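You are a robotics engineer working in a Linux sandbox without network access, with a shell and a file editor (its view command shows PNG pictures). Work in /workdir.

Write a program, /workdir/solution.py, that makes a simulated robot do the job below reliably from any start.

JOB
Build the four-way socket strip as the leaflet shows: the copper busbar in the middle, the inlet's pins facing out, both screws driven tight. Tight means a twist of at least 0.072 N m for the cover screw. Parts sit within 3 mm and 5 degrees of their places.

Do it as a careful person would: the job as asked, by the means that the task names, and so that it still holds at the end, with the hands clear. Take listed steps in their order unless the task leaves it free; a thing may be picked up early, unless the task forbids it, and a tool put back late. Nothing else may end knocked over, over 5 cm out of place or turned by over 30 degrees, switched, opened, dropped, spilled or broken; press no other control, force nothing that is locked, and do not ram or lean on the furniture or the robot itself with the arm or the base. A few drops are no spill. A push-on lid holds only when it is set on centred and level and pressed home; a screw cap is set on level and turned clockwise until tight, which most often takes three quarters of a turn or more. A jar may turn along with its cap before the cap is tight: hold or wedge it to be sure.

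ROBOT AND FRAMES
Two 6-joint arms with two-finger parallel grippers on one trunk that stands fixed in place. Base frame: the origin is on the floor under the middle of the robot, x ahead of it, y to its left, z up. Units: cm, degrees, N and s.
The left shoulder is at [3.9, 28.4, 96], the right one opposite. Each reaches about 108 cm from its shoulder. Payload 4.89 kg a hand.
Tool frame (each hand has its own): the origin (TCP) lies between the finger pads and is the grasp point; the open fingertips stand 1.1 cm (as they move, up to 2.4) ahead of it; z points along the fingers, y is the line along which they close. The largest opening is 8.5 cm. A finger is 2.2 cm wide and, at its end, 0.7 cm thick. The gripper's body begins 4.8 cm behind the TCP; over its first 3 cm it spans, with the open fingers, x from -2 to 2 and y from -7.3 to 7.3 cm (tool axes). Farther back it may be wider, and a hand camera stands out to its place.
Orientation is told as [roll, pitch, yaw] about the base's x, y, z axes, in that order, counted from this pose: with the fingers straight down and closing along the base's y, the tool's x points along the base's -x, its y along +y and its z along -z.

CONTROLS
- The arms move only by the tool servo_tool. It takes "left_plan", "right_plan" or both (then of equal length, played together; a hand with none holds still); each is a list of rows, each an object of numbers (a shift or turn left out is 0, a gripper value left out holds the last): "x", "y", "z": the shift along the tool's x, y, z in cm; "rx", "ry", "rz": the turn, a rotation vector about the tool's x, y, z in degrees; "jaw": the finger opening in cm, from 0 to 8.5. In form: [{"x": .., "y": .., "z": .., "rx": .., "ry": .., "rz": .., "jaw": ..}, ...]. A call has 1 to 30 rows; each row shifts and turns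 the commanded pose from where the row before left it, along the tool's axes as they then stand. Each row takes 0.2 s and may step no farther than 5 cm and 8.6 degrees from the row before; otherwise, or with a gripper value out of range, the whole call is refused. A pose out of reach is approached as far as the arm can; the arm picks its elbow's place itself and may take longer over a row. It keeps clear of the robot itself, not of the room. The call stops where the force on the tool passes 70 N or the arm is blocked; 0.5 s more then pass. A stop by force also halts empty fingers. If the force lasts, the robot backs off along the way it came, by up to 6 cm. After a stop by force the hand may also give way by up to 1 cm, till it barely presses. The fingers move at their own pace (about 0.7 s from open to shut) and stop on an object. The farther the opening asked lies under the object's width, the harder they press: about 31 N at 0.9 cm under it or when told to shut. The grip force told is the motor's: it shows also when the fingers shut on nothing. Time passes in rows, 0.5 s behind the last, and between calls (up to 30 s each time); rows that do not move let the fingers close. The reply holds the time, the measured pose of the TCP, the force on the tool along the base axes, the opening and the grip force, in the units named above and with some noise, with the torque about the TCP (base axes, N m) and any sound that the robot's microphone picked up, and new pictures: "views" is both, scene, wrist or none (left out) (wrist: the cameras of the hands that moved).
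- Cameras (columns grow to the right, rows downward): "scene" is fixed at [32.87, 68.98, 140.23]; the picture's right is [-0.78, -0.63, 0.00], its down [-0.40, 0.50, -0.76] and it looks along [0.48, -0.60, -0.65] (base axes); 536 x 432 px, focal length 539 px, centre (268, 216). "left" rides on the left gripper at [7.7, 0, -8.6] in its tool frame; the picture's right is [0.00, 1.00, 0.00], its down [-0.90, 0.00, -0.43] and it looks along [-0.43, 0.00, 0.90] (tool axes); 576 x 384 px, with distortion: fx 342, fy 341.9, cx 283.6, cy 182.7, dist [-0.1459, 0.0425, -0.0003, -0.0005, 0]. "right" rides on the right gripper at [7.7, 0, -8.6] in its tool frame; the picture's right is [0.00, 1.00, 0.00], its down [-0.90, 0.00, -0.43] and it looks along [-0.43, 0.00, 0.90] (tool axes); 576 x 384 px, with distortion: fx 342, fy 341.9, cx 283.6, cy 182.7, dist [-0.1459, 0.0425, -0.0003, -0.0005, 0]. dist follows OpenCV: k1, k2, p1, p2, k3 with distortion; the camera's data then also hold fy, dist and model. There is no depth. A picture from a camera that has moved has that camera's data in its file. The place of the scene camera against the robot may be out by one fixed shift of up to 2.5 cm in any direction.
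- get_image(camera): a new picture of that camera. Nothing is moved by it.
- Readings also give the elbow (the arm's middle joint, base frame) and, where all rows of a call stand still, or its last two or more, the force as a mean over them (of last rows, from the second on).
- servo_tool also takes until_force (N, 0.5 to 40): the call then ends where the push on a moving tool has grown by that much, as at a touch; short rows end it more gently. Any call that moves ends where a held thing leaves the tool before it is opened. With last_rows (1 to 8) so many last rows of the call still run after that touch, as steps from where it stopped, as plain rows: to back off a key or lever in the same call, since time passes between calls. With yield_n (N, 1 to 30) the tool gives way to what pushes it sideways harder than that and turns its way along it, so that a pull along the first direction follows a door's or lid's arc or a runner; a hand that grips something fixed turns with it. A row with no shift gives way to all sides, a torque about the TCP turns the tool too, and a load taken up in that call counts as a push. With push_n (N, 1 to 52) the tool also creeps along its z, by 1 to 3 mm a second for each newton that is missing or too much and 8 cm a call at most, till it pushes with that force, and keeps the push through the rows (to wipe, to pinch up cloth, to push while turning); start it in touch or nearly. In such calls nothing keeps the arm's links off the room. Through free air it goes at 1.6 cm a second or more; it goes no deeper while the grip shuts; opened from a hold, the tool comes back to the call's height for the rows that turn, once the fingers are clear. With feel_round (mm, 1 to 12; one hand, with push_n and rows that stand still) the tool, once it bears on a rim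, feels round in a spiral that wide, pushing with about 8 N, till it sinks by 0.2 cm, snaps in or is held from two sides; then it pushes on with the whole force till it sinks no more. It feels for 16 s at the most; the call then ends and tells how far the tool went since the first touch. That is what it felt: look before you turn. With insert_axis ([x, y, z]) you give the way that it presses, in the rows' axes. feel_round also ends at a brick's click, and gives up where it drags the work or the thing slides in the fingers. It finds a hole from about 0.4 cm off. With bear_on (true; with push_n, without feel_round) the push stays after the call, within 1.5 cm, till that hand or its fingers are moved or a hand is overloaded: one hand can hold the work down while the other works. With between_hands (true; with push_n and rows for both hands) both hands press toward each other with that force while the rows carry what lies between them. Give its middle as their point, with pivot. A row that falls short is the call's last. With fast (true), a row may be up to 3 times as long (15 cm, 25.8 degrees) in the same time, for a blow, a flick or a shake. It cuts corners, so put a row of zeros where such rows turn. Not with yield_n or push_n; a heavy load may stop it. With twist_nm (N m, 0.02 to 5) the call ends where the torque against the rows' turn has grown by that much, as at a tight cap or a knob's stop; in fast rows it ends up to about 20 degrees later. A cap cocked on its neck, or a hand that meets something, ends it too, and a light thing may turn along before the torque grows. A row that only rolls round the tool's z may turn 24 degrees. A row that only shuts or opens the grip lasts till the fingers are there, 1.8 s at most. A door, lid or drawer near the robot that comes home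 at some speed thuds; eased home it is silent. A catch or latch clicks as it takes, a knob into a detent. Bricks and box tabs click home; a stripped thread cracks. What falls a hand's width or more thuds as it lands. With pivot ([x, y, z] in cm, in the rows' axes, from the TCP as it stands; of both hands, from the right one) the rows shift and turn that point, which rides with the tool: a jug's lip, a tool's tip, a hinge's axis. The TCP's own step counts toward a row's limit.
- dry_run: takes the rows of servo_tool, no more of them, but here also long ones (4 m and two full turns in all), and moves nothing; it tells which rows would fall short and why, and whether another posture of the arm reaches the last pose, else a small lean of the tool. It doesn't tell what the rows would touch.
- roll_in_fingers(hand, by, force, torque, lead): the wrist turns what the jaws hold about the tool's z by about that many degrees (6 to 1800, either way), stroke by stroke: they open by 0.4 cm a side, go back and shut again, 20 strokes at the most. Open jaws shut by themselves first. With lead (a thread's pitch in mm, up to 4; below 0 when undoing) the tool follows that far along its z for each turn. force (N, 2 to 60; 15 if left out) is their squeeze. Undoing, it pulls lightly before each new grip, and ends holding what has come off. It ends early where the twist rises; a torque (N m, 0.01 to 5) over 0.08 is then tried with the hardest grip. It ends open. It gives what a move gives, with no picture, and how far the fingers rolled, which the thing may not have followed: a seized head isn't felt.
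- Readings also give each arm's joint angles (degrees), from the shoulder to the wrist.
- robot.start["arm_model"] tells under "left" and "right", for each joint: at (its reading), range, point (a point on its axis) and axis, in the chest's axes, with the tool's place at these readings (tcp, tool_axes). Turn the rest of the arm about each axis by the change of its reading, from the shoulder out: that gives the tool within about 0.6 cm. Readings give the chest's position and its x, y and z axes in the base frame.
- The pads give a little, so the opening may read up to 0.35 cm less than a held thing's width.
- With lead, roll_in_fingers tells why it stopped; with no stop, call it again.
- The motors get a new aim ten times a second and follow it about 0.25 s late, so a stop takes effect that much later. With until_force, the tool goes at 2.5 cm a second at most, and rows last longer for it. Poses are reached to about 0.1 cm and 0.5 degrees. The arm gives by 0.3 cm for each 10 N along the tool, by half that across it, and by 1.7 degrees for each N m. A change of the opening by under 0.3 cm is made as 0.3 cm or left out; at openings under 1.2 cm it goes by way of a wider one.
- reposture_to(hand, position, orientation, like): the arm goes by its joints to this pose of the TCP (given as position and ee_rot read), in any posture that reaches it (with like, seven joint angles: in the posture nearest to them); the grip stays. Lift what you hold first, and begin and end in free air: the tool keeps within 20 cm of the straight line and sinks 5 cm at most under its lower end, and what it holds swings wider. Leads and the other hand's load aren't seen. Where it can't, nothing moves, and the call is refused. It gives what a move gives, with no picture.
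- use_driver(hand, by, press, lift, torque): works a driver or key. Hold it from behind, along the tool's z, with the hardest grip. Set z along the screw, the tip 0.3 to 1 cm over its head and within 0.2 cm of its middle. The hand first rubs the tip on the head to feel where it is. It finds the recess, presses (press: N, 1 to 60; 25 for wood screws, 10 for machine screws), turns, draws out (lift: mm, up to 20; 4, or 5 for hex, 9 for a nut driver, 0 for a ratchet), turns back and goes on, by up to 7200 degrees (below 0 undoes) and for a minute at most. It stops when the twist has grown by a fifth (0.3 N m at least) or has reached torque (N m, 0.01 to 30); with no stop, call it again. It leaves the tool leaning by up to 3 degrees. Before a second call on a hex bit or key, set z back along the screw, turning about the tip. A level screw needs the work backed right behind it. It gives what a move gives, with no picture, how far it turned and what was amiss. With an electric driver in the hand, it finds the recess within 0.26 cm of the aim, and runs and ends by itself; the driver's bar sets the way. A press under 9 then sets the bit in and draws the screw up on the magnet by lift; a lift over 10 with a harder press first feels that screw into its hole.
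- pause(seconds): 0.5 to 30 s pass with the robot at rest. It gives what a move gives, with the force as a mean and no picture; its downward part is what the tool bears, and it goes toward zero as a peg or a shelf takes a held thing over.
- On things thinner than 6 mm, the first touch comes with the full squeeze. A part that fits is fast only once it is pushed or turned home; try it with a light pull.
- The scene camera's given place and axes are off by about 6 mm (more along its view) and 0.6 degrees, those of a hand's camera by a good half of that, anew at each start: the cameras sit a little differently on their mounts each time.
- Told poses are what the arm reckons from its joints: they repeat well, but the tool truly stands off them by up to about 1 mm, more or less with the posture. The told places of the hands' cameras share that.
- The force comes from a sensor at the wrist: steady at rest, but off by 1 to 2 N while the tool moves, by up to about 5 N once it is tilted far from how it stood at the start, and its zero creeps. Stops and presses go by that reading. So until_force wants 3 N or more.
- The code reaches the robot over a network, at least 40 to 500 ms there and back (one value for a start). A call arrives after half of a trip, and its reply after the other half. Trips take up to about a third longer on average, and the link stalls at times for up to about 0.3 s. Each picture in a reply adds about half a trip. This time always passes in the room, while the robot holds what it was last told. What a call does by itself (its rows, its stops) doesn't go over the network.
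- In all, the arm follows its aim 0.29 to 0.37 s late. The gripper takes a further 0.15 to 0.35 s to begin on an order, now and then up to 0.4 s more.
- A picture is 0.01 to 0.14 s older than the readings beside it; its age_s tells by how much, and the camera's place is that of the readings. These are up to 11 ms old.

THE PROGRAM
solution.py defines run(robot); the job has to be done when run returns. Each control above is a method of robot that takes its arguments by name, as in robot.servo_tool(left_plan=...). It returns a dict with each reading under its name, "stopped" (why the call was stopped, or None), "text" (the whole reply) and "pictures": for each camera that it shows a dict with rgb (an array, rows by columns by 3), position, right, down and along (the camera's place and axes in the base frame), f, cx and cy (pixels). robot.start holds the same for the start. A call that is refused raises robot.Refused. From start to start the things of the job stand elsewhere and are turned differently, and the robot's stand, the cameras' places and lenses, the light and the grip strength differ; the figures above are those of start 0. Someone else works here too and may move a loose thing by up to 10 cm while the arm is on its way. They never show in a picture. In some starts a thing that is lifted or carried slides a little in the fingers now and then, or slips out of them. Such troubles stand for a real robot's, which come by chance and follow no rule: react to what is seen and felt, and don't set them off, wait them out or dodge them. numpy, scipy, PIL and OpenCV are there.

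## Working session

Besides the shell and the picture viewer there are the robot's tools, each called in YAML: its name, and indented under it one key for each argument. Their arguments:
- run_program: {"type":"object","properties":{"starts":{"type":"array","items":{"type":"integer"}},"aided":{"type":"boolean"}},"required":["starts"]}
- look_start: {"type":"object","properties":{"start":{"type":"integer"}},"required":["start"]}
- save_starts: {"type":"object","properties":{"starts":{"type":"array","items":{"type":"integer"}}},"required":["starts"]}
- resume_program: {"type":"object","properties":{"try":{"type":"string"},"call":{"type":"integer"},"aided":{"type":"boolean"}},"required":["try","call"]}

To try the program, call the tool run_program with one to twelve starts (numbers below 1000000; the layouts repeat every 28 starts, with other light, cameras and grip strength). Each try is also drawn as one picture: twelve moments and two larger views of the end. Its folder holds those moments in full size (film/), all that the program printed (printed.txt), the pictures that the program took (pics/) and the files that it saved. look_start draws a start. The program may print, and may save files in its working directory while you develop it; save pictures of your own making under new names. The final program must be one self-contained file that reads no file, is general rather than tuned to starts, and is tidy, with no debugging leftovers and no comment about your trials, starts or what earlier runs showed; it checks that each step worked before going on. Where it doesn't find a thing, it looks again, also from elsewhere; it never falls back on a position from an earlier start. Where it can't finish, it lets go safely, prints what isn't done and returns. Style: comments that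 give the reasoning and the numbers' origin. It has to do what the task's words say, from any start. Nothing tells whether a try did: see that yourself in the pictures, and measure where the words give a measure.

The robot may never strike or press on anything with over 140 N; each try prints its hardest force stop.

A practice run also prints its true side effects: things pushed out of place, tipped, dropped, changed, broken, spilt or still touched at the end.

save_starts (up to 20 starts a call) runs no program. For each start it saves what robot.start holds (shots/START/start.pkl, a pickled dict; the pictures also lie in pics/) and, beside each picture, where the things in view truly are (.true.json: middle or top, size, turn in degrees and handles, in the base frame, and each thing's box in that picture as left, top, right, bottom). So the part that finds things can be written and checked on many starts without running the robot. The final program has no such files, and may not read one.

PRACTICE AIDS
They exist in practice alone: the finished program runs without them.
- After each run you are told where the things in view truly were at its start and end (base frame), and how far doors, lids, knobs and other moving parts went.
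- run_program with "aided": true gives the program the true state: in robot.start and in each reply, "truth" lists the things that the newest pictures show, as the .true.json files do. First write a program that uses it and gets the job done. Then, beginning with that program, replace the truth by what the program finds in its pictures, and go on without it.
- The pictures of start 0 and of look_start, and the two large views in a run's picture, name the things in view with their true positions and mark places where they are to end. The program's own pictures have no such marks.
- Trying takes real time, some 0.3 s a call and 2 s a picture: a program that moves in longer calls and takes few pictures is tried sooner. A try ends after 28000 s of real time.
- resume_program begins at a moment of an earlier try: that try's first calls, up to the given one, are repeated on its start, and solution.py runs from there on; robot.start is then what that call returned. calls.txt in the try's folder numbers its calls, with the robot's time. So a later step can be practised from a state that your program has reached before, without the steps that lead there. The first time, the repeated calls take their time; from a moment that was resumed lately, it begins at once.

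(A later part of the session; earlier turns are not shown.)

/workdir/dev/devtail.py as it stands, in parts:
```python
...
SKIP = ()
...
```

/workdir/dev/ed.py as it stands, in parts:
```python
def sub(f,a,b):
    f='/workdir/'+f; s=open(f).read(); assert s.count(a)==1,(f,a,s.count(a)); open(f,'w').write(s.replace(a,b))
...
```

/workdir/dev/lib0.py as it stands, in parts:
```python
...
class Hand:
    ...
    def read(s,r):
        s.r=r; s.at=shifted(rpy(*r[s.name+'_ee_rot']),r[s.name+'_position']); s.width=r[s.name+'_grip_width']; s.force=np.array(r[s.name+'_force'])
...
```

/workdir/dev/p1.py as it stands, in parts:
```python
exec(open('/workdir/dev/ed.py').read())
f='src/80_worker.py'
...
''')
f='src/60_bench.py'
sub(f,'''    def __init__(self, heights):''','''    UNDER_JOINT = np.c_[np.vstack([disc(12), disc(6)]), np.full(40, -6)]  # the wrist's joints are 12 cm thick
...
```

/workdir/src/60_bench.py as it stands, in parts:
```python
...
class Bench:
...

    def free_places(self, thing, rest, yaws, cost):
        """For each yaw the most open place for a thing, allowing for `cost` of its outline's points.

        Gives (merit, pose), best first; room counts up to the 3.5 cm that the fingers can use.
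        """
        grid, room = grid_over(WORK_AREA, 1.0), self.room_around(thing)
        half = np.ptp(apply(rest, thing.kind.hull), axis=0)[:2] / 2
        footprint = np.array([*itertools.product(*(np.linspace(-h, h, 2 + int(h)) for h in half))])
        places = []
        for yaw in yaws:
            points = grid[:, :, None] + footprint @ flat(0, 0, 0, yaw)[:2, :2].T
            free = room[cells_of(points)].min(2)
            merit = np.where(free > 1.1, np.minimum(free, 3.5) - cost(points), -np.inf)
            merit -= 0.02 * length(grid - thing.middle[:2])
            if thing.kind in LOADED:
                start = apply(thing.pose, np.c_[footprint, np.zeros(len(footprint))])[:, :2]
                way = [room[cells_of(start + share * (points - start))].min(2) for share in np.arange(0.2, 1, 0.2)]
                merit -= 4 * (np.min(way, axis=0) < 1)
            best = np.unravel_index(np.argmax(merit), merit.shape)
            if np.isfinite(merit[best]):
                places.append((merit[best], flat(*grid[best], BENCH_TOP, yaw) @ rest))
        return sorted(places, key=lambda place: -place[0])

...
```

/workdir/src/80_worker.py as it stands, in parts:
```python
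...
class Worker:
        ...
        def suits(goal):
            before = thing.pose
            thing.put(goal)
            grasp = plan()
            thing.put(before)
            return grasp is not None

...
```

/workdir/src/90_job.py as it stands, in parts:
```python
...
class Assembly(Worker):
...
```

```bash
cd /workdir && cat src/80_worker.py
```

```text
# ---------------------------------------------------------------------------------------------
# Looking, taking and setting down
# ---------------------------------------------------------------------------------------------

SLIGHT_TURNS = np.array([0, -12, 12, -24, 24])
MEETING_PLACE = (68, 0, BENCH_TOP + 14)  # of the hands: between them, and well inside the bench's edge


class Worker:
    """What the two hands can do on the bench. One works at a time, while the other is parked."""

    def __init__(self, robot):
        self.robot, self.bench = robot, Bench()
        self.hands = [Hand(robot, "left"), Hand(robot, "right")]

    def travel(self, hand, goal, jaw=None):
        """Takes the hand from a pose above the things to another, as low as there is room."""
        for other in self.hands:
            if other is not hand and other.is_out and goal is not hand.park and not self.bench.carried_by(other):
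                self.travel(other, other.park)
        load = self.bench.carried_by(hand)
        obstacles, start = self.bench.obstacles(*self.hands), hand.pose
        carried = np.vstack([np.empty((0, 3))] + [apply(inverse(start) @ t.pose, t.kind.points[::3]) for t in load])
        (yaw, tilt), (end_yaw, end_tilt) = yaw_and_tilt(start), yaw_and_tilt(goal)
        short = wrap(end_yaw - yaw)
        for height, turn in itertools.product(BENCH_TOP + np.arange(8, 44, 4), (short, short - math.copysign(360, short))):
            stations = np.array([[*start[:3, 3], yaw, tilt], [*start[:2, 3], max(start[2, 3], height), yaw, tilt],
                                 [*goal[:2, 3], max(goal[2, 3], height), yaw + turn, end_tilt],
                                 [*goal[:3, 3], yaw + turn, end_tilt]])
            legs = []
            for a, b in zip(stations, stations[1:]):
                count = math.ceil(max(length((b - a)[:3]) / 3.2, length((b - a)[3:]) / 6.5))
                legs.append([hand.within_reach(tool_pose(s[:3], *s[3:])) for s in np.linspace(a, b, count + 1)[1:]])
            rolls = [hand.posture(T)[1] for T in [start] + sum(legs, [])]
            if (np.abs(np.diff(rolls, append=rolls[-1])) < 90).all() and max(map(abs, rolls)) < hand.ROLL_LIMIT + 3 and all(
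                    obstacles.admit(hand, T, opening, 1.5, 1.0) and obstacles.clear_of(apply(T, carried), 1.5, 1.0)
                    for T in legs[1] for opening in {hand.opening, jaw or hand.opening}):
                hand.go(*sum(legs, [])[:-1], goal, step=4.5, jaw=jaw)
                return
        raise Setback("there is no free way for the hand")

    def viewpoints(self, hand, point, distance):
        """Poses from which the hand's camera looks at a point."""
        obstacles = self.bench.obstacles()
        for yaw, tilt in itertools.product(range(-180, 180, 30), (0, -20, 20, 40)):
            T = tool_pose((0, 0, 0), yaw, tilt)
            T = shifted(T, point - apply(T @ hand.mount, distance * UP))
            if hand.reaches(T, 2) and obstacles.admit(hand, T, 8.5, 1.5, 2.5):
                yield T

    def look_round(self, point, count, distance, hands=None):
        """Views of a point from sides as different as can be reached."""
        hands = hands or [hand for hand in self.hands if not self.bench.carried_by(hand)]
        for distance in distance + np.arange(0, 30, 5):
            poses, hand = max((([*self.viewpoints(hand, point, distance)], hand) for hand in hands),
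                              key=lambda found: len(found[0]) + 5 * found[1].is_out)
            if len(poses) >= 2 * count:
                break
        chosen = []
        for _ in range(min(count, len(poses))):
            chosen.append(max(poses, key=lambda T: min([length(rotvec(inverse(T) @ other)) for other in chosen] + [100])
                              - 0.1 * length(rotvec(inverse(T) @ hand.pose))))
        chosen.sort(key=lambda T: hand.posture(T)[1] * (1 if hand.posture(hand.pose)[1] < 0 else -1))
        views = []
        for T in chosen:
            self.travel(hand, T, jaw=8.5)
            views.append(hand.look())
        return views

    def overview(self, aside=0):
        """Views of the whole bench from 30 cm above it, four from each hand."""
        views = []
        for hand in self.hands:
            outer, inner = (36, 10) if hand.side > 0 else (-44, -16)
            for x, y, tilt in ((61, outer, 0), (61, inner, 0), (81, inner, -6), (81, outer, -6)):
                T = tool_pose((x - abs(aside) / 3, y + aside, BENCH_TOP + 30), -aside, tilt)
                self.travel(hand, hand.within_reach(T), None if self.bench.carried_by(hand) else 8.5)
                views.append(hand.look())
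        return views

    def look_for(self, things, least):
        """Seeks each thing from close by, around the place where it was last."""
        for thing in things:
            thing.lose()
            middle = np.r_[np.clip(thing.middle[:2], *WORK_AREA.T), BENCH_TOP]
            views = self.look_round(middle, 3, 22 + thing.kind.radius / 2)
            self.bench.review(views)
            area = middle[:2, None] + np.array([-1, 1]) * (13 + thing.kind.radius)
            self.bench.take_stock(views, area, least, fallen=True)
            self.note("looked for", thing.kind.name, least, thing.lost or (_f(thing.quality), _f(thing.pose)), [t.kind.name for t in self.bench.lost])  # DEV

    def search_bench(self):
        """Seeks the lost things all over the bench, from other places each time."""
        for aside in (0, 10, -10):
            sought = self.bench.lost
            if sought:
                self.bench.take_stock(self.overview(aside), fallen=True)
                self.look_for([thing for thing in sought if not thing.lost], 0.3)
        self.bench.stock = [thing for thing in self.bench.stock if not (thing.lost and thing.kind in (RACK, SCREW_BLOCK))]
        if self.bench.lost:
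            raise Setback(f"the {self.bench.lost[0].kind.name} is nowhere to be seen")

    def find_lost(self):
        self.look_for(self.bench.lost, 0.42)
        self.search_bench()

    def confirm(self, thing, views):
        """Corrects a thing's pose by these views, and tells whether it still is about where it was."""
        kind, before, others = thing.kind, thing.pose, self.bench.others(thing)
        start = right_way_round(kind, before, views, others)
        fits = [fit(self.bench.shape_of(thing), start, views, ON_BENCH, others, doubt) for doubt in (0, 0.7)]
        T, quality = max(fits, key=lambda found: found[1] - 0.1 * length((found[0] - start)[:3, 3]))
        self.note("confirm", kind.name, quality, inverse(before) @ T, *[f[1] for f in fits])  # DEV
        if quality < 0.3:
            thing.lose()
            self.find_lost()
            return False
        if kind is LENS and T[2, 2] > 0.9:  # it is round, so its yaw means nothing
            T = T @ flat(0, 0, 0, yaw_of(before) - yaw_of(T))
        thing.put(right_way_round(kind, T, views, others))
        return length((T - before)[:3, 3]) < 0.8 and length(rotvec(inverse(before) @ thing.pose)) < 12

    def take(self, thing, grasp, lift=True):
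        """Picks a thing up, unless a last look shows it elsewhere. Tells whether it did."""
        hand = grasp.hand
        self.travel(hand, hand.within_reach(raised(thing.pose @ grasp.tool, 7)), jaw=grasp.opening)
        if not self.confirm(thing.root, [hand.look()]):
            return False
        target = thing.pose @ grasp.tool
        on_mat = apply(target, hand_points(round(grasp.width, 1)))[:, 2].min() < BENCH_TOP + 0.1
        hand.go(raised(target, 4.5))
        hand.lower(target, *((0.3, 0.1) if on_mat else (0, 0.2)))
        if hand.pose[2, 3] > target[2, 3] + 0.25:
            thing.root.lose()
            raise Setback(f"the fingers met something on the way to the {thing.kind.name}")
        hand.grip()
        if thing.first_taken_at is None:
            thing.first_taken_at = thing.pose
        # The jaws centre and square the thing; its other offsets stay as they were on the bench.
        miss = target[:3, :3].T @ ((target - hand.pose)[:3, 3] * (1, 1, not on_mat))
        thing.put(hand.pose @ pose(miss * (1, 0, 1)) @ grasp.held, hand)
        self.note("gripped", thing.kind.name, hand.opening, grasp.width, inverse(hand.pose) @ target)  # DEV
        if lift:
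            hand.rise(9 if thing.kind is DRIVER else 4.5)
        if not max(0.08, grasp.width - 0.35) < hand.opening < grasp.width + 0.6:
            raise Setback(f"the {thing.kind.name} is not in the jaws as it should be")
        return True

    def fetch(self, thing, plan, hands):
        """Gets a thing into one of these hands with a grasp made by `plan`, moving it first if none suits."""
        for _ in range(7):
            grasp = plan()
            self.note("plan", thing.kind.name, grasp)  # DEV
            if not grasp:
                self.bring_near(thing.root, plan, hands)
            elif self.take(thing, grasp):
                return grasp
        raise Setback(f"the {thing.kind.name} could not be taken")

    def measure_held(self, thing, view):
        """Finds how a thing sits in the jaws. One view cannot tell which way it has slid, if it has."""
        hand = thing.holder
        T, quality = fit_in_jaws(thing.kind, thing.pose, view, self.bench.others(thing), hand.pose @ hand.pads)
        self.note("held", thing.kind.name, quality, inverse(hand.pose @ hand.pads) @ T @ inverse(thing.pose) @ hand.pose @ hand.pads)  # DEV
        if quality < 0.28 or length(apply(T, thing.kind.middle) - thing.middle) > 0.22:
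            raise Setback(f"the {thing.kind.name} has slid in the fingers")
        thing.put(T, hand)

    def let_go(self, thing, T, holder=None):
        hand = thing.holder
        hand.set_jaw(hand.opening + RELEASE)
        thing.put(T, holder)
        hand.rise(7)

    def set_down(self, thing, goal):
        hand, target = thing.holder, goal @ inverse(thing.local)
        self.travel(hand, hand.within_reach(raised(target, 4.5)))
        hand.lower(target, 0.8)
        self.note("set down", hand.pose[2, 3] - target[2, 3])  # DEV
        self.let_go(thing, goal)

    def open_places(self, thing, rest, hands, suits=lambda T: True):
        """Places for a thing with room around it, within easy reach of these hands if possible."""
        def beyond_reach(points):
            return 0.5 * sum(np.maximum(length(points.mean(2) - hand.shoulder[:2]) - 84, 0) for hand in hands)

        yaws = yaw_of(thing.pose) + SLIGHT_TURNS if thing.kind in LOADED else range(0, 360, 30)
        places = [T for _, T in self.bench.free_places(thing, rest, yaws, beyond_reach) if suits(T)]
        return places if thing.kind in LOADED else [alike for T in places for alike in thing.kind.alike(T)]

    def put_aside(self, thing):
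        """Sets a held thing down on the bench in any way that it can lie."""
        hand, obstacles = thing.holder, self.bench.obstacles(thing)
        for rest in thing.kind.rests:
            for goal in self.open_places(thing, rest, [hand]):
                there = goal @ inverse(thing.local)
                if hand.can_work_at(there) and obstacles.admit(hand, raised(there, 0.5), hand.opening + RELEASE, 0.3, 0):
                    return self.set_down(thing, goal)
        raise Setback(f"there is no place to put the {thing.kind.name} down")

    def can_slide(self, thing, grasp):
        obstacles = self.bench.obstacles(thing)
        return thing.kind in LOADED and all(
            obstacles.clear_of(apply(T, thing.kind.points), 0.3, 0)
            and obstacles.admit(grasp.hand, T @ inverse(grasp.held), grasp.width, 0.3, 0.12)
            for T in on_the_way(thing.pose, grasp.goal, 20))

    def move(self, thing, goals):
        """Takes a thing to one of these poses on the bench; tells whether any grasp allows that."""
        for skews in ((0,), SKEWS) if goals else ():
            grasp = plan_grasp(self.bench, self.hands, thing, goals, ANY_TILT, skews)
            if not grasp:
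                continue
            slides = self.can_slide(thing, grasp)
            tips_over = angle_between(thing.pose[2, :3], grasp.goal[2, :3]) > 30
            self.note("move", thing.kind.name, grasp, slides)  # DEV
            if not self.take(thing, grasp, lift=not slides):
                return True
            if slides:
                grasp.hand.go(grasp.goal @ inverse(thing.local), step=0.8)
                self.let_go(thing, grasp.goal)
            else:
                self.set_down(thing, grasp.goal)
            if tips_over:
                self.look_for([thing], 0.3)
                self.search_bench()
            return True
        return False

    def meeting(self, thing, taker):
        """Where a long thing, held by its side, can be taken by its top: the hands lean toward each other.

        Gives the giver's pose, the taker's in the thing's frame, and the width that the taker grips.
        """
        giver, found = thing.holder, []
        for yaw, lean, flip, (frame, size) in itertools.product(range(0, 360, 20), (-45, 45), (0, 180), thing.kind.handles):
            T = flat(*MEETING_PLACE, yaw) @ pose(turn=lean * X) @ pose(-thing.kind.middle)
            grip = frame @ tool_pose((0, 0, tip_reach(size[1]) - 0.1 * size[2]), flip)
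            poses = {giver: T @ inverse(thing.local), taker: T @ grip}
            if frame[2, 2] > 0.9 and all(hand.reaches(at, 5) and at[2, 2] < -0.5 and at[1, 2] * hand.side < -0.5
                                         for hand, at in poses.items()):
                giving, taking = (apply(at, hand_points(6.0)) for at in poses.values())
                if KDTree(giving).query(taking)[0].min() > 1.5:
                    effort = sum(abs(hand.posture(at)[1]) for hand, at in poses.items()) + 10 * abs(frame[0, 3])
                    found.append((effort, poses[giver], grip, size[1]))
        if not found:
            raise Setback(f"the hands cannot pass the {thing.kind.name} to each other")
        return min(found, key=lambda meeting: meeting[0])[1:]

    def hand_over(self, thing):
        giver, kind = thing.holder, thing.kind
        taker = next(hand for hand in self.hands if hand is not giver)
        for last_try in (False, True):
            giving, grip, width = self.meeting(thing, taker)
            self.travel(giver, giving)
            self.travel(taker, thing.pose @ grip @ pose((0, 0, -14)), jaw=min(width + 3, 8.5))
            try:
                taker.back_off(-9)
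                views = [taker.look()]
                T, quality = fit(kind, thing.pose, views, (0.3, 0.1, 0.3, 0.1, 8, 0.1), (), 0.7, giver.pose @ giver.pads)
                self.note("offered", quality, inverse(thing.pose) @ T, len(kind.marks) and mark_contrast(kind, T, views, ()))  # DEV
                thing.put(T if quality > 0.3 else thing.pose, giver)
                if len(kind.marks) and mark_contrast(kind, thing.pose, views, ()) < 0.25 and not last_try:
                    thing.put(thing.pose @ turned(np.eye(4), 180 * X, kind.middle), giver)  # that was its underside
                    continue
                taker.go(thing.pose @ grip, step=0.6)
                taker.grip()
                if taker.opening > 0.08:
                    thing.put(thing.pose, taker)
                    return giver.set_jaw(giver.opening + 2)
            finally:
                (taker if thing.holder is giver else giver).back_off(14)
        raise Setback(f"the other hand missed the {kind.name}")

    def stand_up(self, thing):
        """Stands a thing that is too long for the jaws up from its side; tells whether any grasp allows that."""
        grasp = plan_grasp(self.bench, self.hands, thing, [raised(thing.pose, 8)], UPRIGHT)
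        if grasp and self.take(thing, grasp):
            self.hand_over(thing)
            self.put_aside(thing)
            self.look_for([thing], 0.3)
            self.search_bench()
        return grasp is not None

    def bring_near(self, thing, plan, hands):
        """Moves a thing that is too far, hemmed in or tipped over to where `plan` finds a grasp.

        Failing that, it is turned onto a side, from which it may be stood up, or at least brought nearer.
        """
        def suits(goal):
            before = thing.pose
            thing.put(goal)
            grasp = plan()
            thing.put(before)
            return grasp is not None

        if thing.kind in (COPPER, BRASS, COVER) and abs(thing.pose[2, 2]) < 0.5 and self.stand_up(thing):
            return
        usual, *tipped = thing.kind.rests
        if not (self.move(thing, self.open_places(thing, usual, hands, suits))
                or any(self.move(thing, self.open_places(thing, rest, hands)) for rest in tipped)):
            thing.lose()
            raise Setback(f"no hand can take the {thing.kind.name} where it lies")
```

```bash
cd /workdir && cat src/90_job.py dev/devtail.py dev/plan1.py dev/build.sh dev/off.py
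```

```text
# ---------------------------------------------------------------------------------------------
# The job
# ---------------------------------------------------------------------------------------------

# Seats in the base. Within a step of the leaflet, the parts that need the fingers beside them
# go in before their neighbours.
BUSBAR_SEATS = [(4.8, -1.4), (4.8, 1.4), (4.8, 0)]  # brass, brass, copper
SMALL_SEATS = {SURGE_BLOCK: (-12.2, 1.3), CUTOUT: (-12.2, -1.3), LENS: (-6.2, -1.7), INLET: (-15, 0), ROCKER: (-9.2, 0)}


class Seat(NamedTuple):
    holder: Thing
    local: np.ndarray  # the part's pose in its holder
    depth: float  # how much higher the part stands when it bears on the rim

    @property
    def pose(self):
        return self.holder.pose @ self.local

    def turned_like(self, part, T):
        """This seat in the one of the part's equivalent turns that is nearest to T."""
        return self._replace(local=min(part.kind.alike(self.local),
                                       key=lambda local: length(rotvec(inverse(T) @ self.holder.pose @ local))))

    def holds(self, part):
        """Is the part here, with no corner of it left up on the rim?"""
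        misses = [apply(part.pose, part.kind.hull) - apply(T, part.kind.hull) for T in part.kind.alike(self.pose)]
        return any(length(miss[:, :2]).max() < 1 and -0.5 < miss[:, 2].min() and miss[:, 2].max() < 0.6 * self.depth
                   for miss in misses)


class Assembly(Worker):
    def __init__(self, robot):
        super().__init__(robot)
        self.base, self.cover, self.driver, self.block = (self.bench.all(kind)[0]
                                                          for kind in (BASE, COVER, DRIVER, DRIVER_BLOCK))
        self.driving_hand = None
        stock = self.bench.all
        busbars, inserts = zip(stock(BRASS) + stock(COPPER), BUSBAR_SEATS), zip(stock(INSERT), ((x, 0) for x in SOCKETS))
        self.seats = {  # in the leaflet's order
            **{part: Seat(self.base, pose((*place, POCKET_FLOOR)), 0.7) for part, place in [*busbars, *inserts]},
            **{part: Seat(insert, pose((0, 0, RECESS_FLOOR)), 0.3) for part, insert in zip(stock(SHUTTER), stock(INSERT))},
            **{stock(kind)[0]: Seat(self.base, pose((*place, POCKET_FLOOR)), 0.7) for kind, place in SMALL_SEATS.items()}}

    def survey(self):
        """Finds everything, and the error of each hand's camera from views of the base."""
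        views = self.overview()
        self.bench.map_room(views)
        self.bench.take_stock(views)
        if self.base.lost:
            self.search_bench()
        self.bench.map_room(views)
        for hand in self.hands[::-1]:
            point = min((apply(self.base.pose, (x, 0, 1)) for x in (-8, 0, 8)), key=lambda p: length(p - hand.shoulder))
            close = self.look_round(point, 6, 21, [hand])
            T, agreement = calibrate(hand, BASE, self.base.pose, close)
            self.note("calibrated", hand.name, agreement, hand.mount, T)  # DEV
            views += close
        for thing in self.bench.stock:
            thing.lose()
        self.bench.take_stock(views)
        self.note("missing", [thing.kind.name for thing in self.bench.lost])  # DEV
        self.search_bench()
        self.bench.map_room(views)
        self.driving_hand = min(self.hands, key=lambda hand: length(hand.shoulder - self.block.middle))

    def aim_at(self, part, seat):
        """Measures the held part and what takes it in one picture, so that the arm's errors cancel."""
        view = part.holder.look()
        self.measure_held(part, view)
        return self.confirm(seat.holder.root, [view])

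    def push_in(self, part, seat):
        """Lowers the held part into its seat, and lets go."""
        hand, depth, press = part.holder, seat.depth, 5 if part.kind is SCREW else 12

        def goal(height=0.0):
            return raised(seat.pose @ inverse(part.local), height)

        def is_home():
            return hand.pose[2, 3] - goal()[2, 3] < 0.6 * min(depth, 0.5)

        for _ in range(3):
            if part.kind is COVER:  # it would hide the base
                aside = 6.5 * seat.pose[:3, 1] * np.sign(-seat.pose[0, 1])
                self.travel(hand, hand.within_reach(shifted(goal(4.5), aside)))
            else:
                self.travel(hand, hand.within_reach(goal(depth + 4)))
            if not self.aim_at(part, seat):
                continue
            if not hand.reaches(goal(), 0.2):
                break
            hand.go(hand.within_reach(goal(depth + 4)))
            hand.descend(goal(depth + 1.6), goal(depth + 0.6))
            if part.kind is not COVER and not self.aim_at(part, seat):
                continue
            hand.settle(goal(depth + 0.6), part.kind.radius)
            self.note("settled", inverse(goal(depth + 0.6)) @ hand.pose)  # DEV
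            hand.touch(goal(-0.8), press)
            self.note("touch gap", hand.pose[2, 3] - goal()[2, 3], inverse(goal()) @ hand.pose, hand.force)  # DEV
            if part.kind is SCREW: hand.look()  # DEV
            if not is_home():
                hand.play([hand.pose] * 3, push_n=10, feel_round=3, insert_axis=[*map(float, -hand.pose[2, :3])])
                hand.touch(raised(hand.pose, -depth - 0.8), press)
                self.note("felt", hand.pose[2, 3] - goal()[2, 3], inverse(goal()) @ hand.pose, hand.force)  # DEV
            if is_home():
                return self.let_go(part, seat.pose)
            hand.rise(2)
        raise Setback(f"the {part.kind.name} does not go into its seat")

    def sits(self, part, seat, views):
        """Measures from these views how the part has come to sit. If not well, it counts as lost."""
        shape, others = self.bench.shape_of(part), self.bench.others(part)
        fits = [fit(shape, seat.pose, views, ANY_POSE, others, doubt) for doubt in (0, 0.7)]
        T, quality = max(fits, key=lambda found: found[1])
        if part.kind is COVER and quality > 0.3 and np.ptp(apply(T, COVER.hull)[:, 2]) < 3.5 and abs(T[2, 3] - seat.pose[2, 3]) < 0.25:
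            self.base.put(flat(*T[:2, 3], BENCH_TOP, yaw_of(T)))  # it is down all round, so the hidden base went with it
        part.put(right_way_round(part.kind, T, views, others) if part.kind is INLET else T)
        self.note("inspect", part.kind.name, quality, inverse(seat.pose) @ T, seat.holds(part), *[f[1] for f in fits])  # DEV
        if quality < 0.25 or not seat.holds(part):
            part.lose()
            return False
        part.put(seat.pose, seat.holder)
        return True

    def inspect(self, part, seat):
        views = self.look_round(part.middle, 3, 18 + part.kind.radius / 3)
        if part.kind is not COVER:
            self.confirm(seat.holder.root, views)
        if not self.sits(part, seat, views):
            raise Setback(f"the {part.kind.name} does not sit as it should")

    def fit_part(self, part, seat, tilts=UPRIGHT):
        def plan():
            return plan_grasp(self.bench, self.hands, part, part.kind.alike(seat.pose), tilts, tightest=0, tilt_cost=0.02)

        if part.holder is not seat.holder:
            grasp = None if seat.holds(part) else self.fetch(part, plan, self.hands)
            seat = seat.turned_like(part, grasp.goal if grasp else part.pose)
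            if grasp:
                self.push_in(part, seat)
            self.inspect(part, seat)

    def check_parts(self):
        """Looks the parts over once more, and refits any that later work has jolted out of its seat."""
        views = [view for x in (-11, 0, 9) for view in self.look_round(apply(self.base.pose, (x, 0, 2)), 2, 21)]
        self.confirm(self.base, views)
        for part, seat in self.seats.items():
            if part.holder is seat.holder and part.kind not in (COPPER, BRASS):  # the inserts hold those down
                self.sits(part, seat.turned_like(part, part.pose), views)
        self.find_lost()
        for part, seat in self.seats.items():
            self.fit_part(part, seat)

    def place_base(self):
        """Shifts the base, if need be, so that the screwdriver's hand reaches both screws upright."""
        def beyond_reach(points):
            return np.maximum(length(points - self.driving_hand.shoulder[:2]).max(-1) - 88, 0)

        for _ in range(4):
            if beyond_reach(apply(self.base.pose, [(x, 0, 0) for x in SCREW_HOLES])[:, :2]) < 1:
                return
            places = self.bench.free_places(self.base, np.eye(4), yaw_of(self.base.pose) + SLIGHT_TURNS, beyond_reach)
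            if not self.move(self.base, [T for merit, T in places if merit > places[0][0] - 0.3]):
                break
        raise Setback("there is no place for the base within the screwdriver's reach")

    def fit_cover(self):
        seat = Seat(self.base, pose((0, 0, COVER_SEAT)), 0.5)
        if length(self.cover.middle - self.base.middle) > 4:  # else it is on already, perhaps askew
            self.place_base()
            self.check_parts()
        self.fit_part(self.cover, seat)

    def drive(self, screw):
        driver, hand = self.driver, self.driving_hand

        def plan():
            return plan_grasp(self.bench, [hand], driver, DRIVER.alike(raised(driver.pose, 5)), (0,))

        def goal(height):
            poses = [flat(*apply(screw.pose, (0, 0, SCREW_LENGTH + height)), yaw) @ inverse(driver.local) for yaw in range(0, 360, 15)]
            return min(poses, key=lambda T: abs(hand.posture(T)[1]))

        if driver.holder is not hand:
            self.put_driver_back()
            self.fetch(driver, plan, [hand])
        self.travel(hand, goal(3))
        view = hand.look()
        self.measure_held(driver, view)
        self.confirm(self.base, [view])
        T, quality = fit(SCREW, screw.pose, [view], (0.03, 0.03, 1, 0.01, 0.01, 0.01), self.bench.others(screw), 0.6)
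        self.note("screw", quality, inverse(self.base.pose) @ T)  # DEV
        hand.go(goal(0.7), step=0.5)
        hand.settle(goal(0.7), 10)
        hand.look()  # DEV
        for _ in range(3):
            reply = hand.note(self.robot.use_driver(hand=hand.name, by=3600, press=10, lift=4, torque=0.1))
            self.note("drove", inverse(goal(0)) @ hand.pose, reply["stopped"], {k: v for k, v in reply.items() if not k.startswith(("left", "right", "chest", "text", "pic", "truth"))})  # DEV
            if reply["stopped"]:
                break
        hand.rise(3)
        hand.look()  # DEV

    def put_driver_back(self):
        seat = Seat(self.block, pose((0, 0, BLOCK_FLOOR)), BLOCK_TOP - BLOCK_FLOOR)
        hand = self.driver.holder
        if isinstance(hand, Hand):
            local = min((seat.local @ flat(0, 0, 0, yaw) for yaw in range(0, 360, 15)),
                        key=lambda T: abs(hand.posture(self.block.pose @ T @ inverse(self.driver.local))[1]))
            seat = seat._replace(local=local)
            self.push_in(self.driver, seat)
            self.inspect(self.driver, seat)
        elif not self.driver.holder:
            self.fit_part(self.driver, seat, (45, 55, -45, -55))

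    def tidy_up(self):
        self.put_driver_back()
        block, home = self.block, self.block.first_taken_at
        for _ in range(3):
            if home is None or length((block.pose - home)[:2, 3]) < 2.5:
                return
            # It is square, and was never turned by as much as an eighth of a turn.
            yaw = yaw_of(block.pose) + wrap(yaw_of(home) - yaw_of(block.pose), 90)
            self.move(block, [flat(*home[:3, 3] - short * X, yaw + turn) for turn in (0, -10, 10) for short in (0, 1.5)])
        raise Setback("the screwdriver's block cannot be put back")

    def steps(self):
        """What is to be done and how, in the leaflet's order."""
        screws = self.bench.all(SCREW)
        return [
            ("finding the parts", self.survey),
            *((f"fitting the {part.kind.name}", functools.partial(self.fit_part, part, seat)) for part, seat in self.seats.items()),
            ("fitting the cover", self.fit_cover),
            *(("fitting the screw", functools.partial(self.fit_part, screw, Seat(self.base, pose((x, 0, STRIP_TOP - 0.6)), 0.6), (60, 55)))
              for screw, x in zip(screws, SCREW_HOLES)),
            *(("driving the screw", functools.partial(self.drive, screw)) for screw in screws),
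            ("putting the screwdriver back", self.tidy_up)]

    def free_hands(self):
        """Backs out of whatever went wrong and puts down what the hands still hold."""
        for hand in self.hands:
            if hand.is_out and hand.pose[2, 3] < BENCH_TOP + 25:
                hand.rise(5)
            for thing in [thing for thing in self.bench.stock if thing.holder is hand]:
                hand.set_jaw(0)
                if hand.opening > 0.08 and thing is self.driver:
                    self.put_driver_back()
                    continue
                if hand.opening > 0.08:
                    self.put_aside(thing)
                thing.lose()

    def attempt(self, step):
        """Carries a step out, with a few fresh starts. Returns the last setback if it never worked."""
        last = None
        for _ in range(12):
            try:
                if last:
                    self.free_hands()
                    self.find_lost()
                step()
                return None
            except Setback as setback:
                self.note("SETBACK", setback)  # DEV
                last = setback
        return last

    def work(self):
        steps = self.steps()
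        for number, (_, step) in enumerate(steps):
            setback = self.attempt(step)
            if setback:
                print(f"Giving up, since {setback}. Not done: {', '.join(name for name, _ in steps[number:])}.")
                break
        for finish in [self.free_hands] + [functools.partial(self.travel, hand, hand.park) for hand in self.hands]:
            try:
                finish()
            except Setback as setback:
                print(f"The hands are not clear, since {setback}.")


def run(robot):
    Assembly(robot).work()


# DEV ONLY
import pickle, traceback, copy
_LOG = open('log.txt', 'w'); _S = {'t': 0, 'pic': 0, 'call': 0}
def _f(a):
    if isinstance(a, Grasp):
        T = a.goal @ inverse(a.held)
        return f'{a.hand.name} tool{np.round(a.tool[:3,3],2).tolist()} open {a.opening:.1f} goal{np.round(T[:3,3],1).tolist()} yt{np.round(yaw_and_tilt(T)).tolist()}'
    if isinstance(a, np.ndarray) and a.shape == (4, 4):
        return '[' + ' '.join(f'{x:.2f}' for x in a[:3, 3]) + ' | ' + ' '.join(f'{x:.1f}' for x in rotvec(a)) + ']'
    if isinstance(a, np.ndarray): return str(np.round(a, 2).tolist())
    if isinstance(a, (float, np.floating)): return f'{a:.2f}'
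    return str(a)
def _note(self, *a):
    _LOG.write(f"{_S['t']:.0f}s c{_S['call']} p{_S['pic']} " + ' '.join(map(_f, a)) + '\n'); _LOG.flush()
Worker.note = _note
_hn = Hand.note; _SEEN = set()
def _hnote(self, r):
    _S['t'] = r['time_s']
    for t in r.get('truth') or ():
        if t['name'] not in _SEEN: _SEEN.add(t['name']); _note(None, 'TRUTH', {k: v for k, v in t.items() if k != 'box'})
    for l in r.get('text', '').split('\n'):
        if l and not l.startswith(('time_s', 'left_', 'right_', 'chest', 'stops so far')) and 'changed by as much as was asked' not in l and 'joints allow' not in l and _S['call']: _note(None, '   >>', l[:220])
    return _hn(self, r)
Hand.note = _hnote
_look = Hand.look
def _hlook(self):
    v = _look(self); _S['pic'] += 1
    pic = dict(v.picture); pic['rgb'] = cv2.imencode('.png', pic['rgb'])[1]
    pickle.dump(dict(pic=pic, hand=self.name, opening=self.opening, mount=self.mount, pose=self.pose,
                     things=[(t.kind.name, t.pose, isinstance(t.holder, Hand)) for t in _S['w'].bench.things]), open(f"v{_S['pic']:03d}.pkl", 'wb'))
    return v
Hand.look = _hlook
class _R:
    def __init__(s, r): s.r = r; s.start = r.start; s.Refused = r.Refused
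    def __getattr__(s, n):
        def f(**k):
            _S['call'] += 1
            return getattr(s.r, n)(**k)
        return f
_init = Worker.__init__
def _winit(self, robot): _S['w'] = self; _init(self, robot)
Worker.__init__ = _winit
def _save(w, n):
    T = w._all; idx = lambda h: h.name if isinstance(h, Hand) else T.index(h) if h else None
    pickle.dump(dict(things=[(t.kind.name, t.local, idx(t.holder), t.lost, t in w.bench.stock) for t in T], on_mat=np.packbits(w.bench.on_mat), clutter=w.bench.clutter[::5, ::5].copy(),
        hands=[(h.mount, h.pads, h.pose, h.opening) for h in w.hands], home=[t.first_taken_at for t in T], dh=w.driving_hand.name, S={k: v for k, v in _S.items() if k != 'w'}), open(f'state{n:02d}.pkl', 'wb'))
def _load(w, f):
    d = pickle.load(open(f, 'rb')); K = {k.name: k for k in globals().values() if isinstance(k, Kind)}; T = w._all
    for t, (n, l, h, lost, _) in zip(T, d['things']): t.kind, t.local, t.lost, t.holder = K[n], l, lost, None if h is None else T[h] if isinstance(h, int) else w.hands[h == 'right']
    w.bench.stock = [t for t, x in zip(T, d['things']) if x[4]]
    w.bench.on_mat = np.unpackbits(d['on_mat']).reshape(w.bench.on_mat.shape) > 0; w.bench.clutter = np.kron(d['clutter'], np.ones((5, 5), np.float32))
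    for h, x in zip(w.hands, d['hands']): h.mount, h.pads, h.pose, h.opening = x
    w.driving_hand = w.hands[d['dh'] == 'right']
    for t, x in zip(T, d['home']): t.first_taken_at = x
    _S.update(d['S'])
RESUME = None
STOP = 99
SKIP = ()
_steps = Assembly.steps
def _dsteps(self):
    first = 0; self._all = list(self.bench.stock); steps = _steps(self)
    if RESUME:
        _load(self, f'/workdir/runs/{RESUME[0]}/state{RESUME[1]:02d}.pkl'); first = RESUME[1]
    def wrap_(n, name, step):
        done = []
        def f():
            if n and not done: _save(self, n); self.note('=== step', n); done.append(1)
            step()
        return name, f
    return [wrap_(n, *s) for n, s in enumerate(steps) if first <= n < STOP and n not in SKIP]
Assembly.steps = _dsteps
_hinit = Hand.__init__
def _hi(self, robot, name):
    if RESUME: robot.start = pickle.load(open('/workdir/shots/0/start.pkl', 'rb'))
    _hinit(self, robot, name)
Hand.__init__ = _hi
_run = run
def run(robot):
    try: _run(_R(robot))
    except Exception:
        _note(None, traceback.format_exc()); print(traceback.format_exc()[-400:])
    print('end', _S['t'], _S['call'], _S['pic'])
exec(open('/workdir/dev/off.py').read())
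class Rb: start=_st; Refused=KeyError
def world(s):
    w=Assembly(Rb); w.note=lambda *a:None
    for n,T in pickle.load(open(f'/workdir/tmp/found{s}.pkl','rb')): next(t for t in w.bench.all(KN[n]) if t.lost).put(T)
    r=np.load(f'/workdir/tmp/room{s}.npz'); w.bench.on_mat,w.bench.clutter=r['on_mat'],r['clutter']
    w.line=[]; w.driving_hand=w.hands[1]; dr=w.driver; dr.put(dr.pose,w.block); w.travel=lambda *a:None
    def drive(screw):
        hand=w.driving_hand
        if dr.holder is not hand: w.fetch(dr, lambda: plan_grasp(w.bench, [hand], dr, DRIVER.alike(raised(dr.pose, 5)), (0,)),[hand])
    w.drive=drive
    def take(thing,g,lift=True):
        if thing.first_taken_at is None: thing.first_taken_at=thing.pose
        T=thing.pose@g.tool; w.g=g; w.desc=f'{g.hand.name[0]}{yaw_and_tilt(T)[1]:.0f}'
        sk=length(rotvec(inverse(T@g.held)@thing.pose))
        if abs(sk)>3: w.desc+=f's{sk:.0f}'
        w.last=g.hand; g.hand.pose=T; thing.put(T@g.held,g.hand); return True
    def set_down(thing,goal): d=length(goal[:2,3]-thing.pose[:2,3]); thing.put(goal); w.line.append(f'({thing.kind.name[:2]}{thing.kind.name[-1]}:{w.desc}>{d:.0f})')
    def push_in(part,seat):
        part.put(seat.pose); T=inverse(w.g.held); tip=apply(T,[0,0,tip_reach(w.g.width)])
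        if part.kind in (COVER,SCREW) or VERB: w.line.append(f'{part.kind.name[:3]}:{w.desc}'+(f'@{tip[2]:.1f}' if VERB else ''))
    def let_go(thing,goal): w.desc+='S'; set_down(thing,goal)
    w.let_go=let_go
    for h in w.hands: h.go=lambda *a,**k:None
    def attempt(step): step()
    w.take,w.set_down,w.push_in,w.survey,w.attempt=take,set_down,push_in,lambda:None,attempt
    w.look_for=w.free_hands=w.check_parts=lambda *a:None; w.inspect=lambda p,s:p.put(s.pose,s.holder)
    return w
VERB=len(sys.argv)<4
if __name__=='__main__':
  for s in map(int,sys.argv[1:]):
    w=world(s); t=time.time()
    try: w.work()
    except Setback as e: w.line.append('!!'+str(e))
    print(s,f'{time.time()-t:.0f}s',' '.join(w.line),flush=True)
#!/bin/bash
# dev/build.sh [run step]: builds solution.py with dev logging; with arguments, for resuming at that step
cd /workdir; cat src/*.py dev/devtail.py > solution.py
if [ -n "$1" ]; then sed -i "s/^RESUME = None/RESUME = ('$1', $2)/" solution.py; grep "=== step $2\$" runs/$1/log.txt; fi
if [ -n "$3" ]; then sed -i "s/^STOP = 99/STOP = $3/" solution.py; fi
python3 -m py_compile solution.py; date
import sys,glob,pickle,json,time; sys.path.insert(0,'/workdir')
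from tools_montage import montage
for f in sorted(glob.glob('/workdir/src/*.py')): exec(compile(open(f).read(),f,'exec'))
np.set_printoptions(suppress=True,precision=2,linewidth=200)
_st=pickle.load(open('/workdir/shots/0/start.pkl','rb'))
def told_camera(p): return framed(p['right'],p['down'],p['along'],p['position'])
class FH:
    def __init__(s,name,D=None,opening=8.5):
        s.name=name; s.opening=opening
        s.told_mount=inverse(shifted(FINGERS_DOWN,_st[name+'_position']))@told_camera(_st['pictures'][name]); s.mount=s.told_mount@(np.eye(4) if D is None else D)
    def view(s,pic): s.pose=told_camera(pic)@inverse(s.told_mount); return View(pic,s)
CALS=pickle.load(open('/workdir/tmp/cals.pkl','rb'))
def survey(s,cal=True):
    out=[]
    for h in ('left','right'):
        H=FH(h,CALS[s,h] if cal else None); out+=[H.view(pickle.load(open(f'/workdir/survey/{s}/{h}_{k}.pkl','rb'))['pic']) for k in range(4)]
    return out
def truth(s): return json.load(open(f'/workdir/shots/{s}/pics/000_scene.true.json'))['things']
def fmt(T): return np.round(np.r_[T[:3,3],rotvec(T)],2).tolist()
def draw(v,items,scale=2,gamma=.7):
    im=cv2.resize(v.picture['rgb'][:,:,::-1],None,fx=scale,fy=scale,interpolation=cv2.INTER_CUBIC); im=np.clip(255*(im/255.)**gamma,0,255).astype(np.uint8)
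    for shape,T in items:
        e=Edges(v,shape,T,[o for o in items if o[1] is not T])
        for u in v.pixels(apply(T,shape.points[e.index])): cv2.circle(im,tuple(int(round(a)) for a in ((u+.5)*scale-.5)*16),10,(0,255,255),-1,cv2.LINE_AA,4)
    return im
def crop(v,items,half=40,scale=3):
    u=v.pixels(apply(items[0][1],items[0][0].middle))*scale
    return cv2.getRectSubPix(draw(v,items,scale),(2*half*scale,2*half*scale),(float(u[0]),float(u[1])))
KN={k.name:k for k in list(globals().values()) if isinstance(k,Kind)}
def rv(run,n):
    d=pickle.load(open(glob.glob(f'/workdir/runs/{run}/v{n:03d}.pkl')[0],'rb')); pic=d['pic']; pic['rgb']=cv2.imdecode(pic['rgb'],1)
    H=FH(d['hand'],None,d['opening'])
    if 'pose' in d: H.pose,H.mount=d['pose'],d['mount']
    else: off=d.get('offset',np.eye(4)); H.pose=told_camera(pic)@inverse(d['mount'])@off; H.mount=inverse(off)@d['mount']@d['err']
    v=View(pic,H); T=[(n,T,h) for n,T,h in d['things'] if n!='strip']+[(n,T@pose((0,0,z)),h) for k,T,h in d['things'] if k=='strip' for n,z in (('base',0),('cover',.7))]
    v.things=[(KN[n],T) for n,T,h in T]; v.held=[v.things[i] for i,t in enumerate(T) if t[2]]
    return v
def zoom(v,p,items,half=60,scale=3,gamma=.6):
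    u=(v.pixels(np.array(p,float))+.5)*scale-.5
    return cv2.getRectSubPix(draw(v,items,scale,gamma),(2*half*scale,2*half*scale),(float(u[0]),float(u[1])))
```

```bash
cd /workdir && export OMP_NUM_THREADS=1 OPENBLAS_NUM_THREADS=1 && cat > /tmp/p.py <<'EOF'
exec(open('/workdir/dev/ed.py').read())
sub('src/60_bench.py','''    def free_places(self, thing, rest, yaws, cost):
        """For each yaw the most open place for a thing, allowing for `cost` of its outline's points.

        Gives (merit, pose), best first; room counts up to the 3.5 cm that the fingers can use.
        """''','''    def free_places(self, thing, rest, yaws, cost, enough=3.5):
        """For each yaw the most open place for a thing, allowing for `cost` of its outline's points.

        Gives (merit, pose), best first. Room counts up to `enough`; upright fingers can use 3.5 cm.
        """''')
sub('src/60_bench.py','np.minimum(free, 3.5) - cost(points)','np.minimum(free, enough) - cost(points)')
sub('src/80_worker.py','''        places = [T for _, T in self.bench.free_places(thing, rest, yaws, beyond_reach) if suits(T)]
        return''','''        for enough in (3.5, 8, 14):  # a leaning hand needs room for its whole length
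            places = [T for _, T in self.bench.free_places(thing, rest, yaws, beyond_reach, enough) if suits(T)]
            if places:
                break
        return''')
EOF
cat dev/ed.py; python3 /tmp/p.py && (python3 dev/plan1.py 0 1 2 3 4 5 6 7 8 9 10 11 12 13 > tmp/pl_a.txt 2>&1 & python3 dev/plan1.py 14 15 17 18 19 20 21 22 23 24 25 26 27 > tmp/pl_b.txt 2>&1; wait; cat tmp/pl_a.txt tmp/pl_b.txt)
```

```text
def sub(f,a,b):
    f='/workdir/'+f; s=open(f).read(); assert s.count(a)==1,(f,a,s.count(a)); open(f,'w').write(s.replace(a,b))
def between(f,a,b,new):
    f='/workdir/'+f; s=open(f).read(); assert s.count(a)==1,(f,a,s.count(a)); i=s.index(a); j=s.index(b,i+1) if b else len(s); open(f,'w').write(s[:i]+new+s[j:])
0 21s (shr:r-25s30>40) (bae:l-0S>13) cov:l-0 (scw:r-15>42) scr:l55 (scw:l-25>35) scr:l55
1 14s (int:l0>21) cov:r-0 (scw:r0>27) scr:l55 (scw:r-15s15>34) scr:r55
2 24s (cor:l-35s15>29) cov:r-20 scr:r55 (scw:r0>17) scr:r55
3 11s cov:r-0 (scw:r-0>27) scr:r55 (scw:r-0>36) scr:r55
4 7s cov:r-0 (scw:r0>27) scr:r55 scr:r55
5 5s cov:r0 (scw:r-0>30) scr:r55 (scw:r-15>43) scr:r55
6 11s cov:r-20 (scw:r-15>35) scr:r55 (scw:r-35s30>31) scr:l55 (sck:r25S>10) (sck:r25S>8)
7 9s cov:r0 (scw:r-25>24) scr:l55 (scw:r0>31) scr:r55
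8 7s cov:l-20 (scw:l-35s30>31) scr:r55 (scw:r47>23) scr:r55
9 7s cov:r0 scr:r55 (scw:r0>15) scr:r55
10 9s cov:r-0 (scw:r-25>22) scr:r55 scr:r55 (sck:r25S>12) (sck:r25S>10)
11 12s (shr:r-35>45) cov:r0 scr:r55 (scw:r0>5) scr:r55 (sck:r25S>10) (sck:r25S>8)
12 10s cov:r0 (scw:r-0>28) scr:l55 (scw:r0>14) scr:r55
13 10s (suk:l-35>21) cov:r-0 (scw:r-0>26) scr:l55 (scw:r-25>18) scr:l55
14 13s cov:l20 (scw:r-0s30>14) scr:r55 (scw:l-0>14) scr:r55
15 11s cov:r0 (scw:r-15>22) scr:r55 (scw:r35>38) scr:l55
17 19s (cor:l-47s30>47) (int:l-15>28) cov:r0 (scw:r-42s15>44) scr:l55 scr:r55
18 6s cov:r0 scr:r55 (scw:r-0>8) scr:r55
19 12s cov:r-0 (scw:r0>28) scr:l55 (scw:r0>16) scr:r55 (sck:r25S>10) (sck:r25S>8)
20 17s (int:l-35>32) (shr:r0>27) (bae:l0S>17) (cor:r-35>11) cov:l0 (scw:r47s30>36) scr:l55 (scw:r-35>43) scr:l55 (sck:r25S>7) (sck:r25S>5)
21 10s cov:r-0 (scw:r0>33) scr:l55 (scw:r-15>27) scr:r55
22 9s cov:r-0 scr:r55 (scw:r-0>14) scr:l55
23 8s cov:r-0 (scw:r-0>26) scr:r55 (scw:r0>19) scr:r55 (sck:r25S>19) (sck:r25S>19)
24 10s cov:r-0 (scw:l-15>29) scr:r55 scr:r55
25 8s cov:r-0 (scw:r-0>29) scr:r55 scr:r60
26 11s (shr:r-42s30>41) (bae:r0S>7) cov:r10 scr:r55 (scw:r15>33) scr:l55
27 11s cov:r10 (scw:r0>32) scr:l55 (scw:r0>26) scr:l55 (sck:r-35S>11) (sck:r25S>9)
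```

```bash
cd /workdir && cat > /tmp/p.py <<'EOF'
exec(open('/workdir/dev/ed.py').read())
sub('dev/devtail.py','_steps = Assembly.steps\n','if SKIP: Assembly.check_parts = lambda self: None\n_steps = Assembly.steps\n')
sub('dev/build.sh','python3 -m py_compile','if [ -n "$SKIP" ]; then sed -i "s/^SKIP = ()/SKIP = $SKIP/" solution.py; fi\npython3 -m py_compile')
EOF
python3 /tmp/p.py; SKIP="range(1,17)" dev/build.sh; grep -n "^SKIP" solution.py
```

```text
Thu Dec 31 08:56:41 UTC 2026
1864:SKIP = range(1,17)
```

run_program:
  starts: [4,9]

```text
start 4: the program ran to its end; ended at 854 s after 232 calls; force stops 0; side effects: none; picture: runs/023_start4/film.png
truly, at the start (base frame, cm): strip base middle [72.0, -17.7, 75.7], turned -91.0 degrees; brass busbar middle [59.0, 19.2, 74.8], turned 94.0 degrees; copper busbar middle [73.5, 12.9, 75.2], turned -89.0 degrees; brass busbar middle [69.9, 12.8, 75.2], turned -89.0 degrees; socket insert middle [83.6, 5.1, 75.1], turned 29.0 degrees; safety shutter middle [58.8, -17.6, 74.5], turned -25.0 degrees; socket insert middle [83.7, 16.3, 75.1], turned 0.0 degrees; safety shutter middle [64.3, -9.9, 74.5], turned 69.0 degrees; socket insert middle [68.3, 31.3, 75.1], turned -155.0 degrees; safety shutter middle [95.3, -41.7, 74.5], turned -58.0 degrees; socket insert middle [90.1, 17.6, 75.1], turned -88.0 degrees; safety shutter middle [62.9, -36.2, 74.5], turned -95.0 degrees; power inlet middle [64.4, -27.0, 75.2], turned 178.0 degrees; overload cutout middle [67.1, -39.6, 75.8], turned -146.0 degrees; surge block middle [77.5, -54.8, 75.1], turned 4.0 degrees; rocker unit middle [67.4, -50.8, 75.9], turned 101.0 degrees
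truly, at the end (base frame, cm): strip base middle [71.9, -17.8, 75.7], turned -91.0 degrees; brass busbar middle [59.0, 19.2, 74.8], turned 94.0 degrees; copper busbar middle [73.5, 12.9, 75.2], turned -89.0 degrees; brass busbar middle [69.9, 12.8, 75.2], turned -89.0 degrees; socket insert middle [83.6, 5.1, 75.1], turned 29.0 degrees; safety shutter middle [58.8, -17.6, 74.5], turned -25.0 degrees; socket insert middle [83.7, 16.3, 75.1], turned 0.0 degrees; safety shutter middle [64.3, -9.9, 74.5], turned 69.0 degrees; socket insert middle [68.3, 31.3, 75.1], turned -155.0 degrees; safety shutter middle [95.3, -41.7, 74.5], turned -58.0 degrees; socket insert middle [90.1, 17.6, 75.1], turned -88.0 degrees; safety shutter middle [62.9, -36.2, 74.5], turned -95.0 degrees; power inlet middle [64.4, -27.0, 75.2], turned 178.0 degrees; overload cutout middle [67.1, -39.6, 75.8], turned -146.0 degrees; surge block middle [77.5, -54.8, 75.1], turned 4.0 degrees; rocker unit middle [67.4, -50.8, 75.9], turned 101.0 degrees
end 854.1 232 59

start 9: the program ran to its end; ended at 1776 s after 557 calls; force stops 0; side effects: none; picture: runs/023_start9/film.png
truly, at the start (base frame, cm): strip base middle [74.6, -8.1, 75.7], turned -92.0 degrees; brass busbar middle [66.6, 23.5, 75.2], turned -85.0 degrees; copper busbar middle [82.1, 14.6, 74.8], turned 33.0 degrees; brass busbar middle [70.2, 23.8, 75.2], turned -85.0 degrees; socket insert middle [64.6, 4.9, 75.1], turned 34.0 degrees; safety shutter middle [59.1, -19.0, 74.5], turned -175.0 degrees; socket insert middle [90.3, 38.4, 75.1], turned -6.0 degrees; safety shutter middle [99.3, -30.3, 74.5], turned -120.0 degrees; socket insert middle [59.7, 18.0, 75.1], turned 1.0 degrees; safety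 shutter middle [80.3, -28.9, 74.5], turned 93.0 degrees; socket insert middle [82.1, 25.7, 75.1], turned -164.0 degrees; safety shutter middle [63.0, -36.8, 74.5], turned -122.0 degrees; power inlet middle [71.6, -29.2, 75.2], turned -159.0 degrees; overload cutout middle [65.8, -46.6, 75.8], turned 161.0 degrees; surge block middle [72.8, -41.9, 75.1], turned 57.0 degrees; rocker unit middle [58.8, -31.0, 75.9], turned -166.0 degrees
truly, at the end (base frame, cm): strip base middle [74.4, -8.1, 75.7], turned -93.0 degrees; brass busbar middle [66.6, 23.5, 75.2], turned -85.0 degrees; copper busbar middle [82.1, 14.6, 74.8], turned 33.0 degrees; brass busbar middle [70.2, 23.8, 75.2], turned -85.0 degrees; socket insert middle [64.6, 4.9, 75.1], turned 34.0 degrees; safety shutter middle [59.1, -19.0, 74.5], turned -175.0 degrees; socket insert middle [90.3, 38.4, 75.1], turned -6.0 degrees; safety shutter middle [99.3, -30.3, 74.5], turned -120.0 degrees; socket insert middle [59.7, 18.0, 75.1], turned 1.0 degrees; safety shutter middle [80.3, -28.9, 74.5], turned 93.0 degrees; socket insert middle [82.1, 25.7, 75.1], turned -164.0 degrees; safety shutter middle [63.0, -36.8, 74.5], turned -122.0 degrees; power inlet middle [71.6, -29.2, 75.2], turned -159.0 degrees; overload cutout middle [65.8, -46.6, 75.8], turned 161.0 degrees; surge block middle [72.8, -41.9, 75.1], turned 57.0 degrees; rocker unit middle [58.8, -31.0, 75.9], turned -166.0 degrees
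end 1776.3 557 160
```

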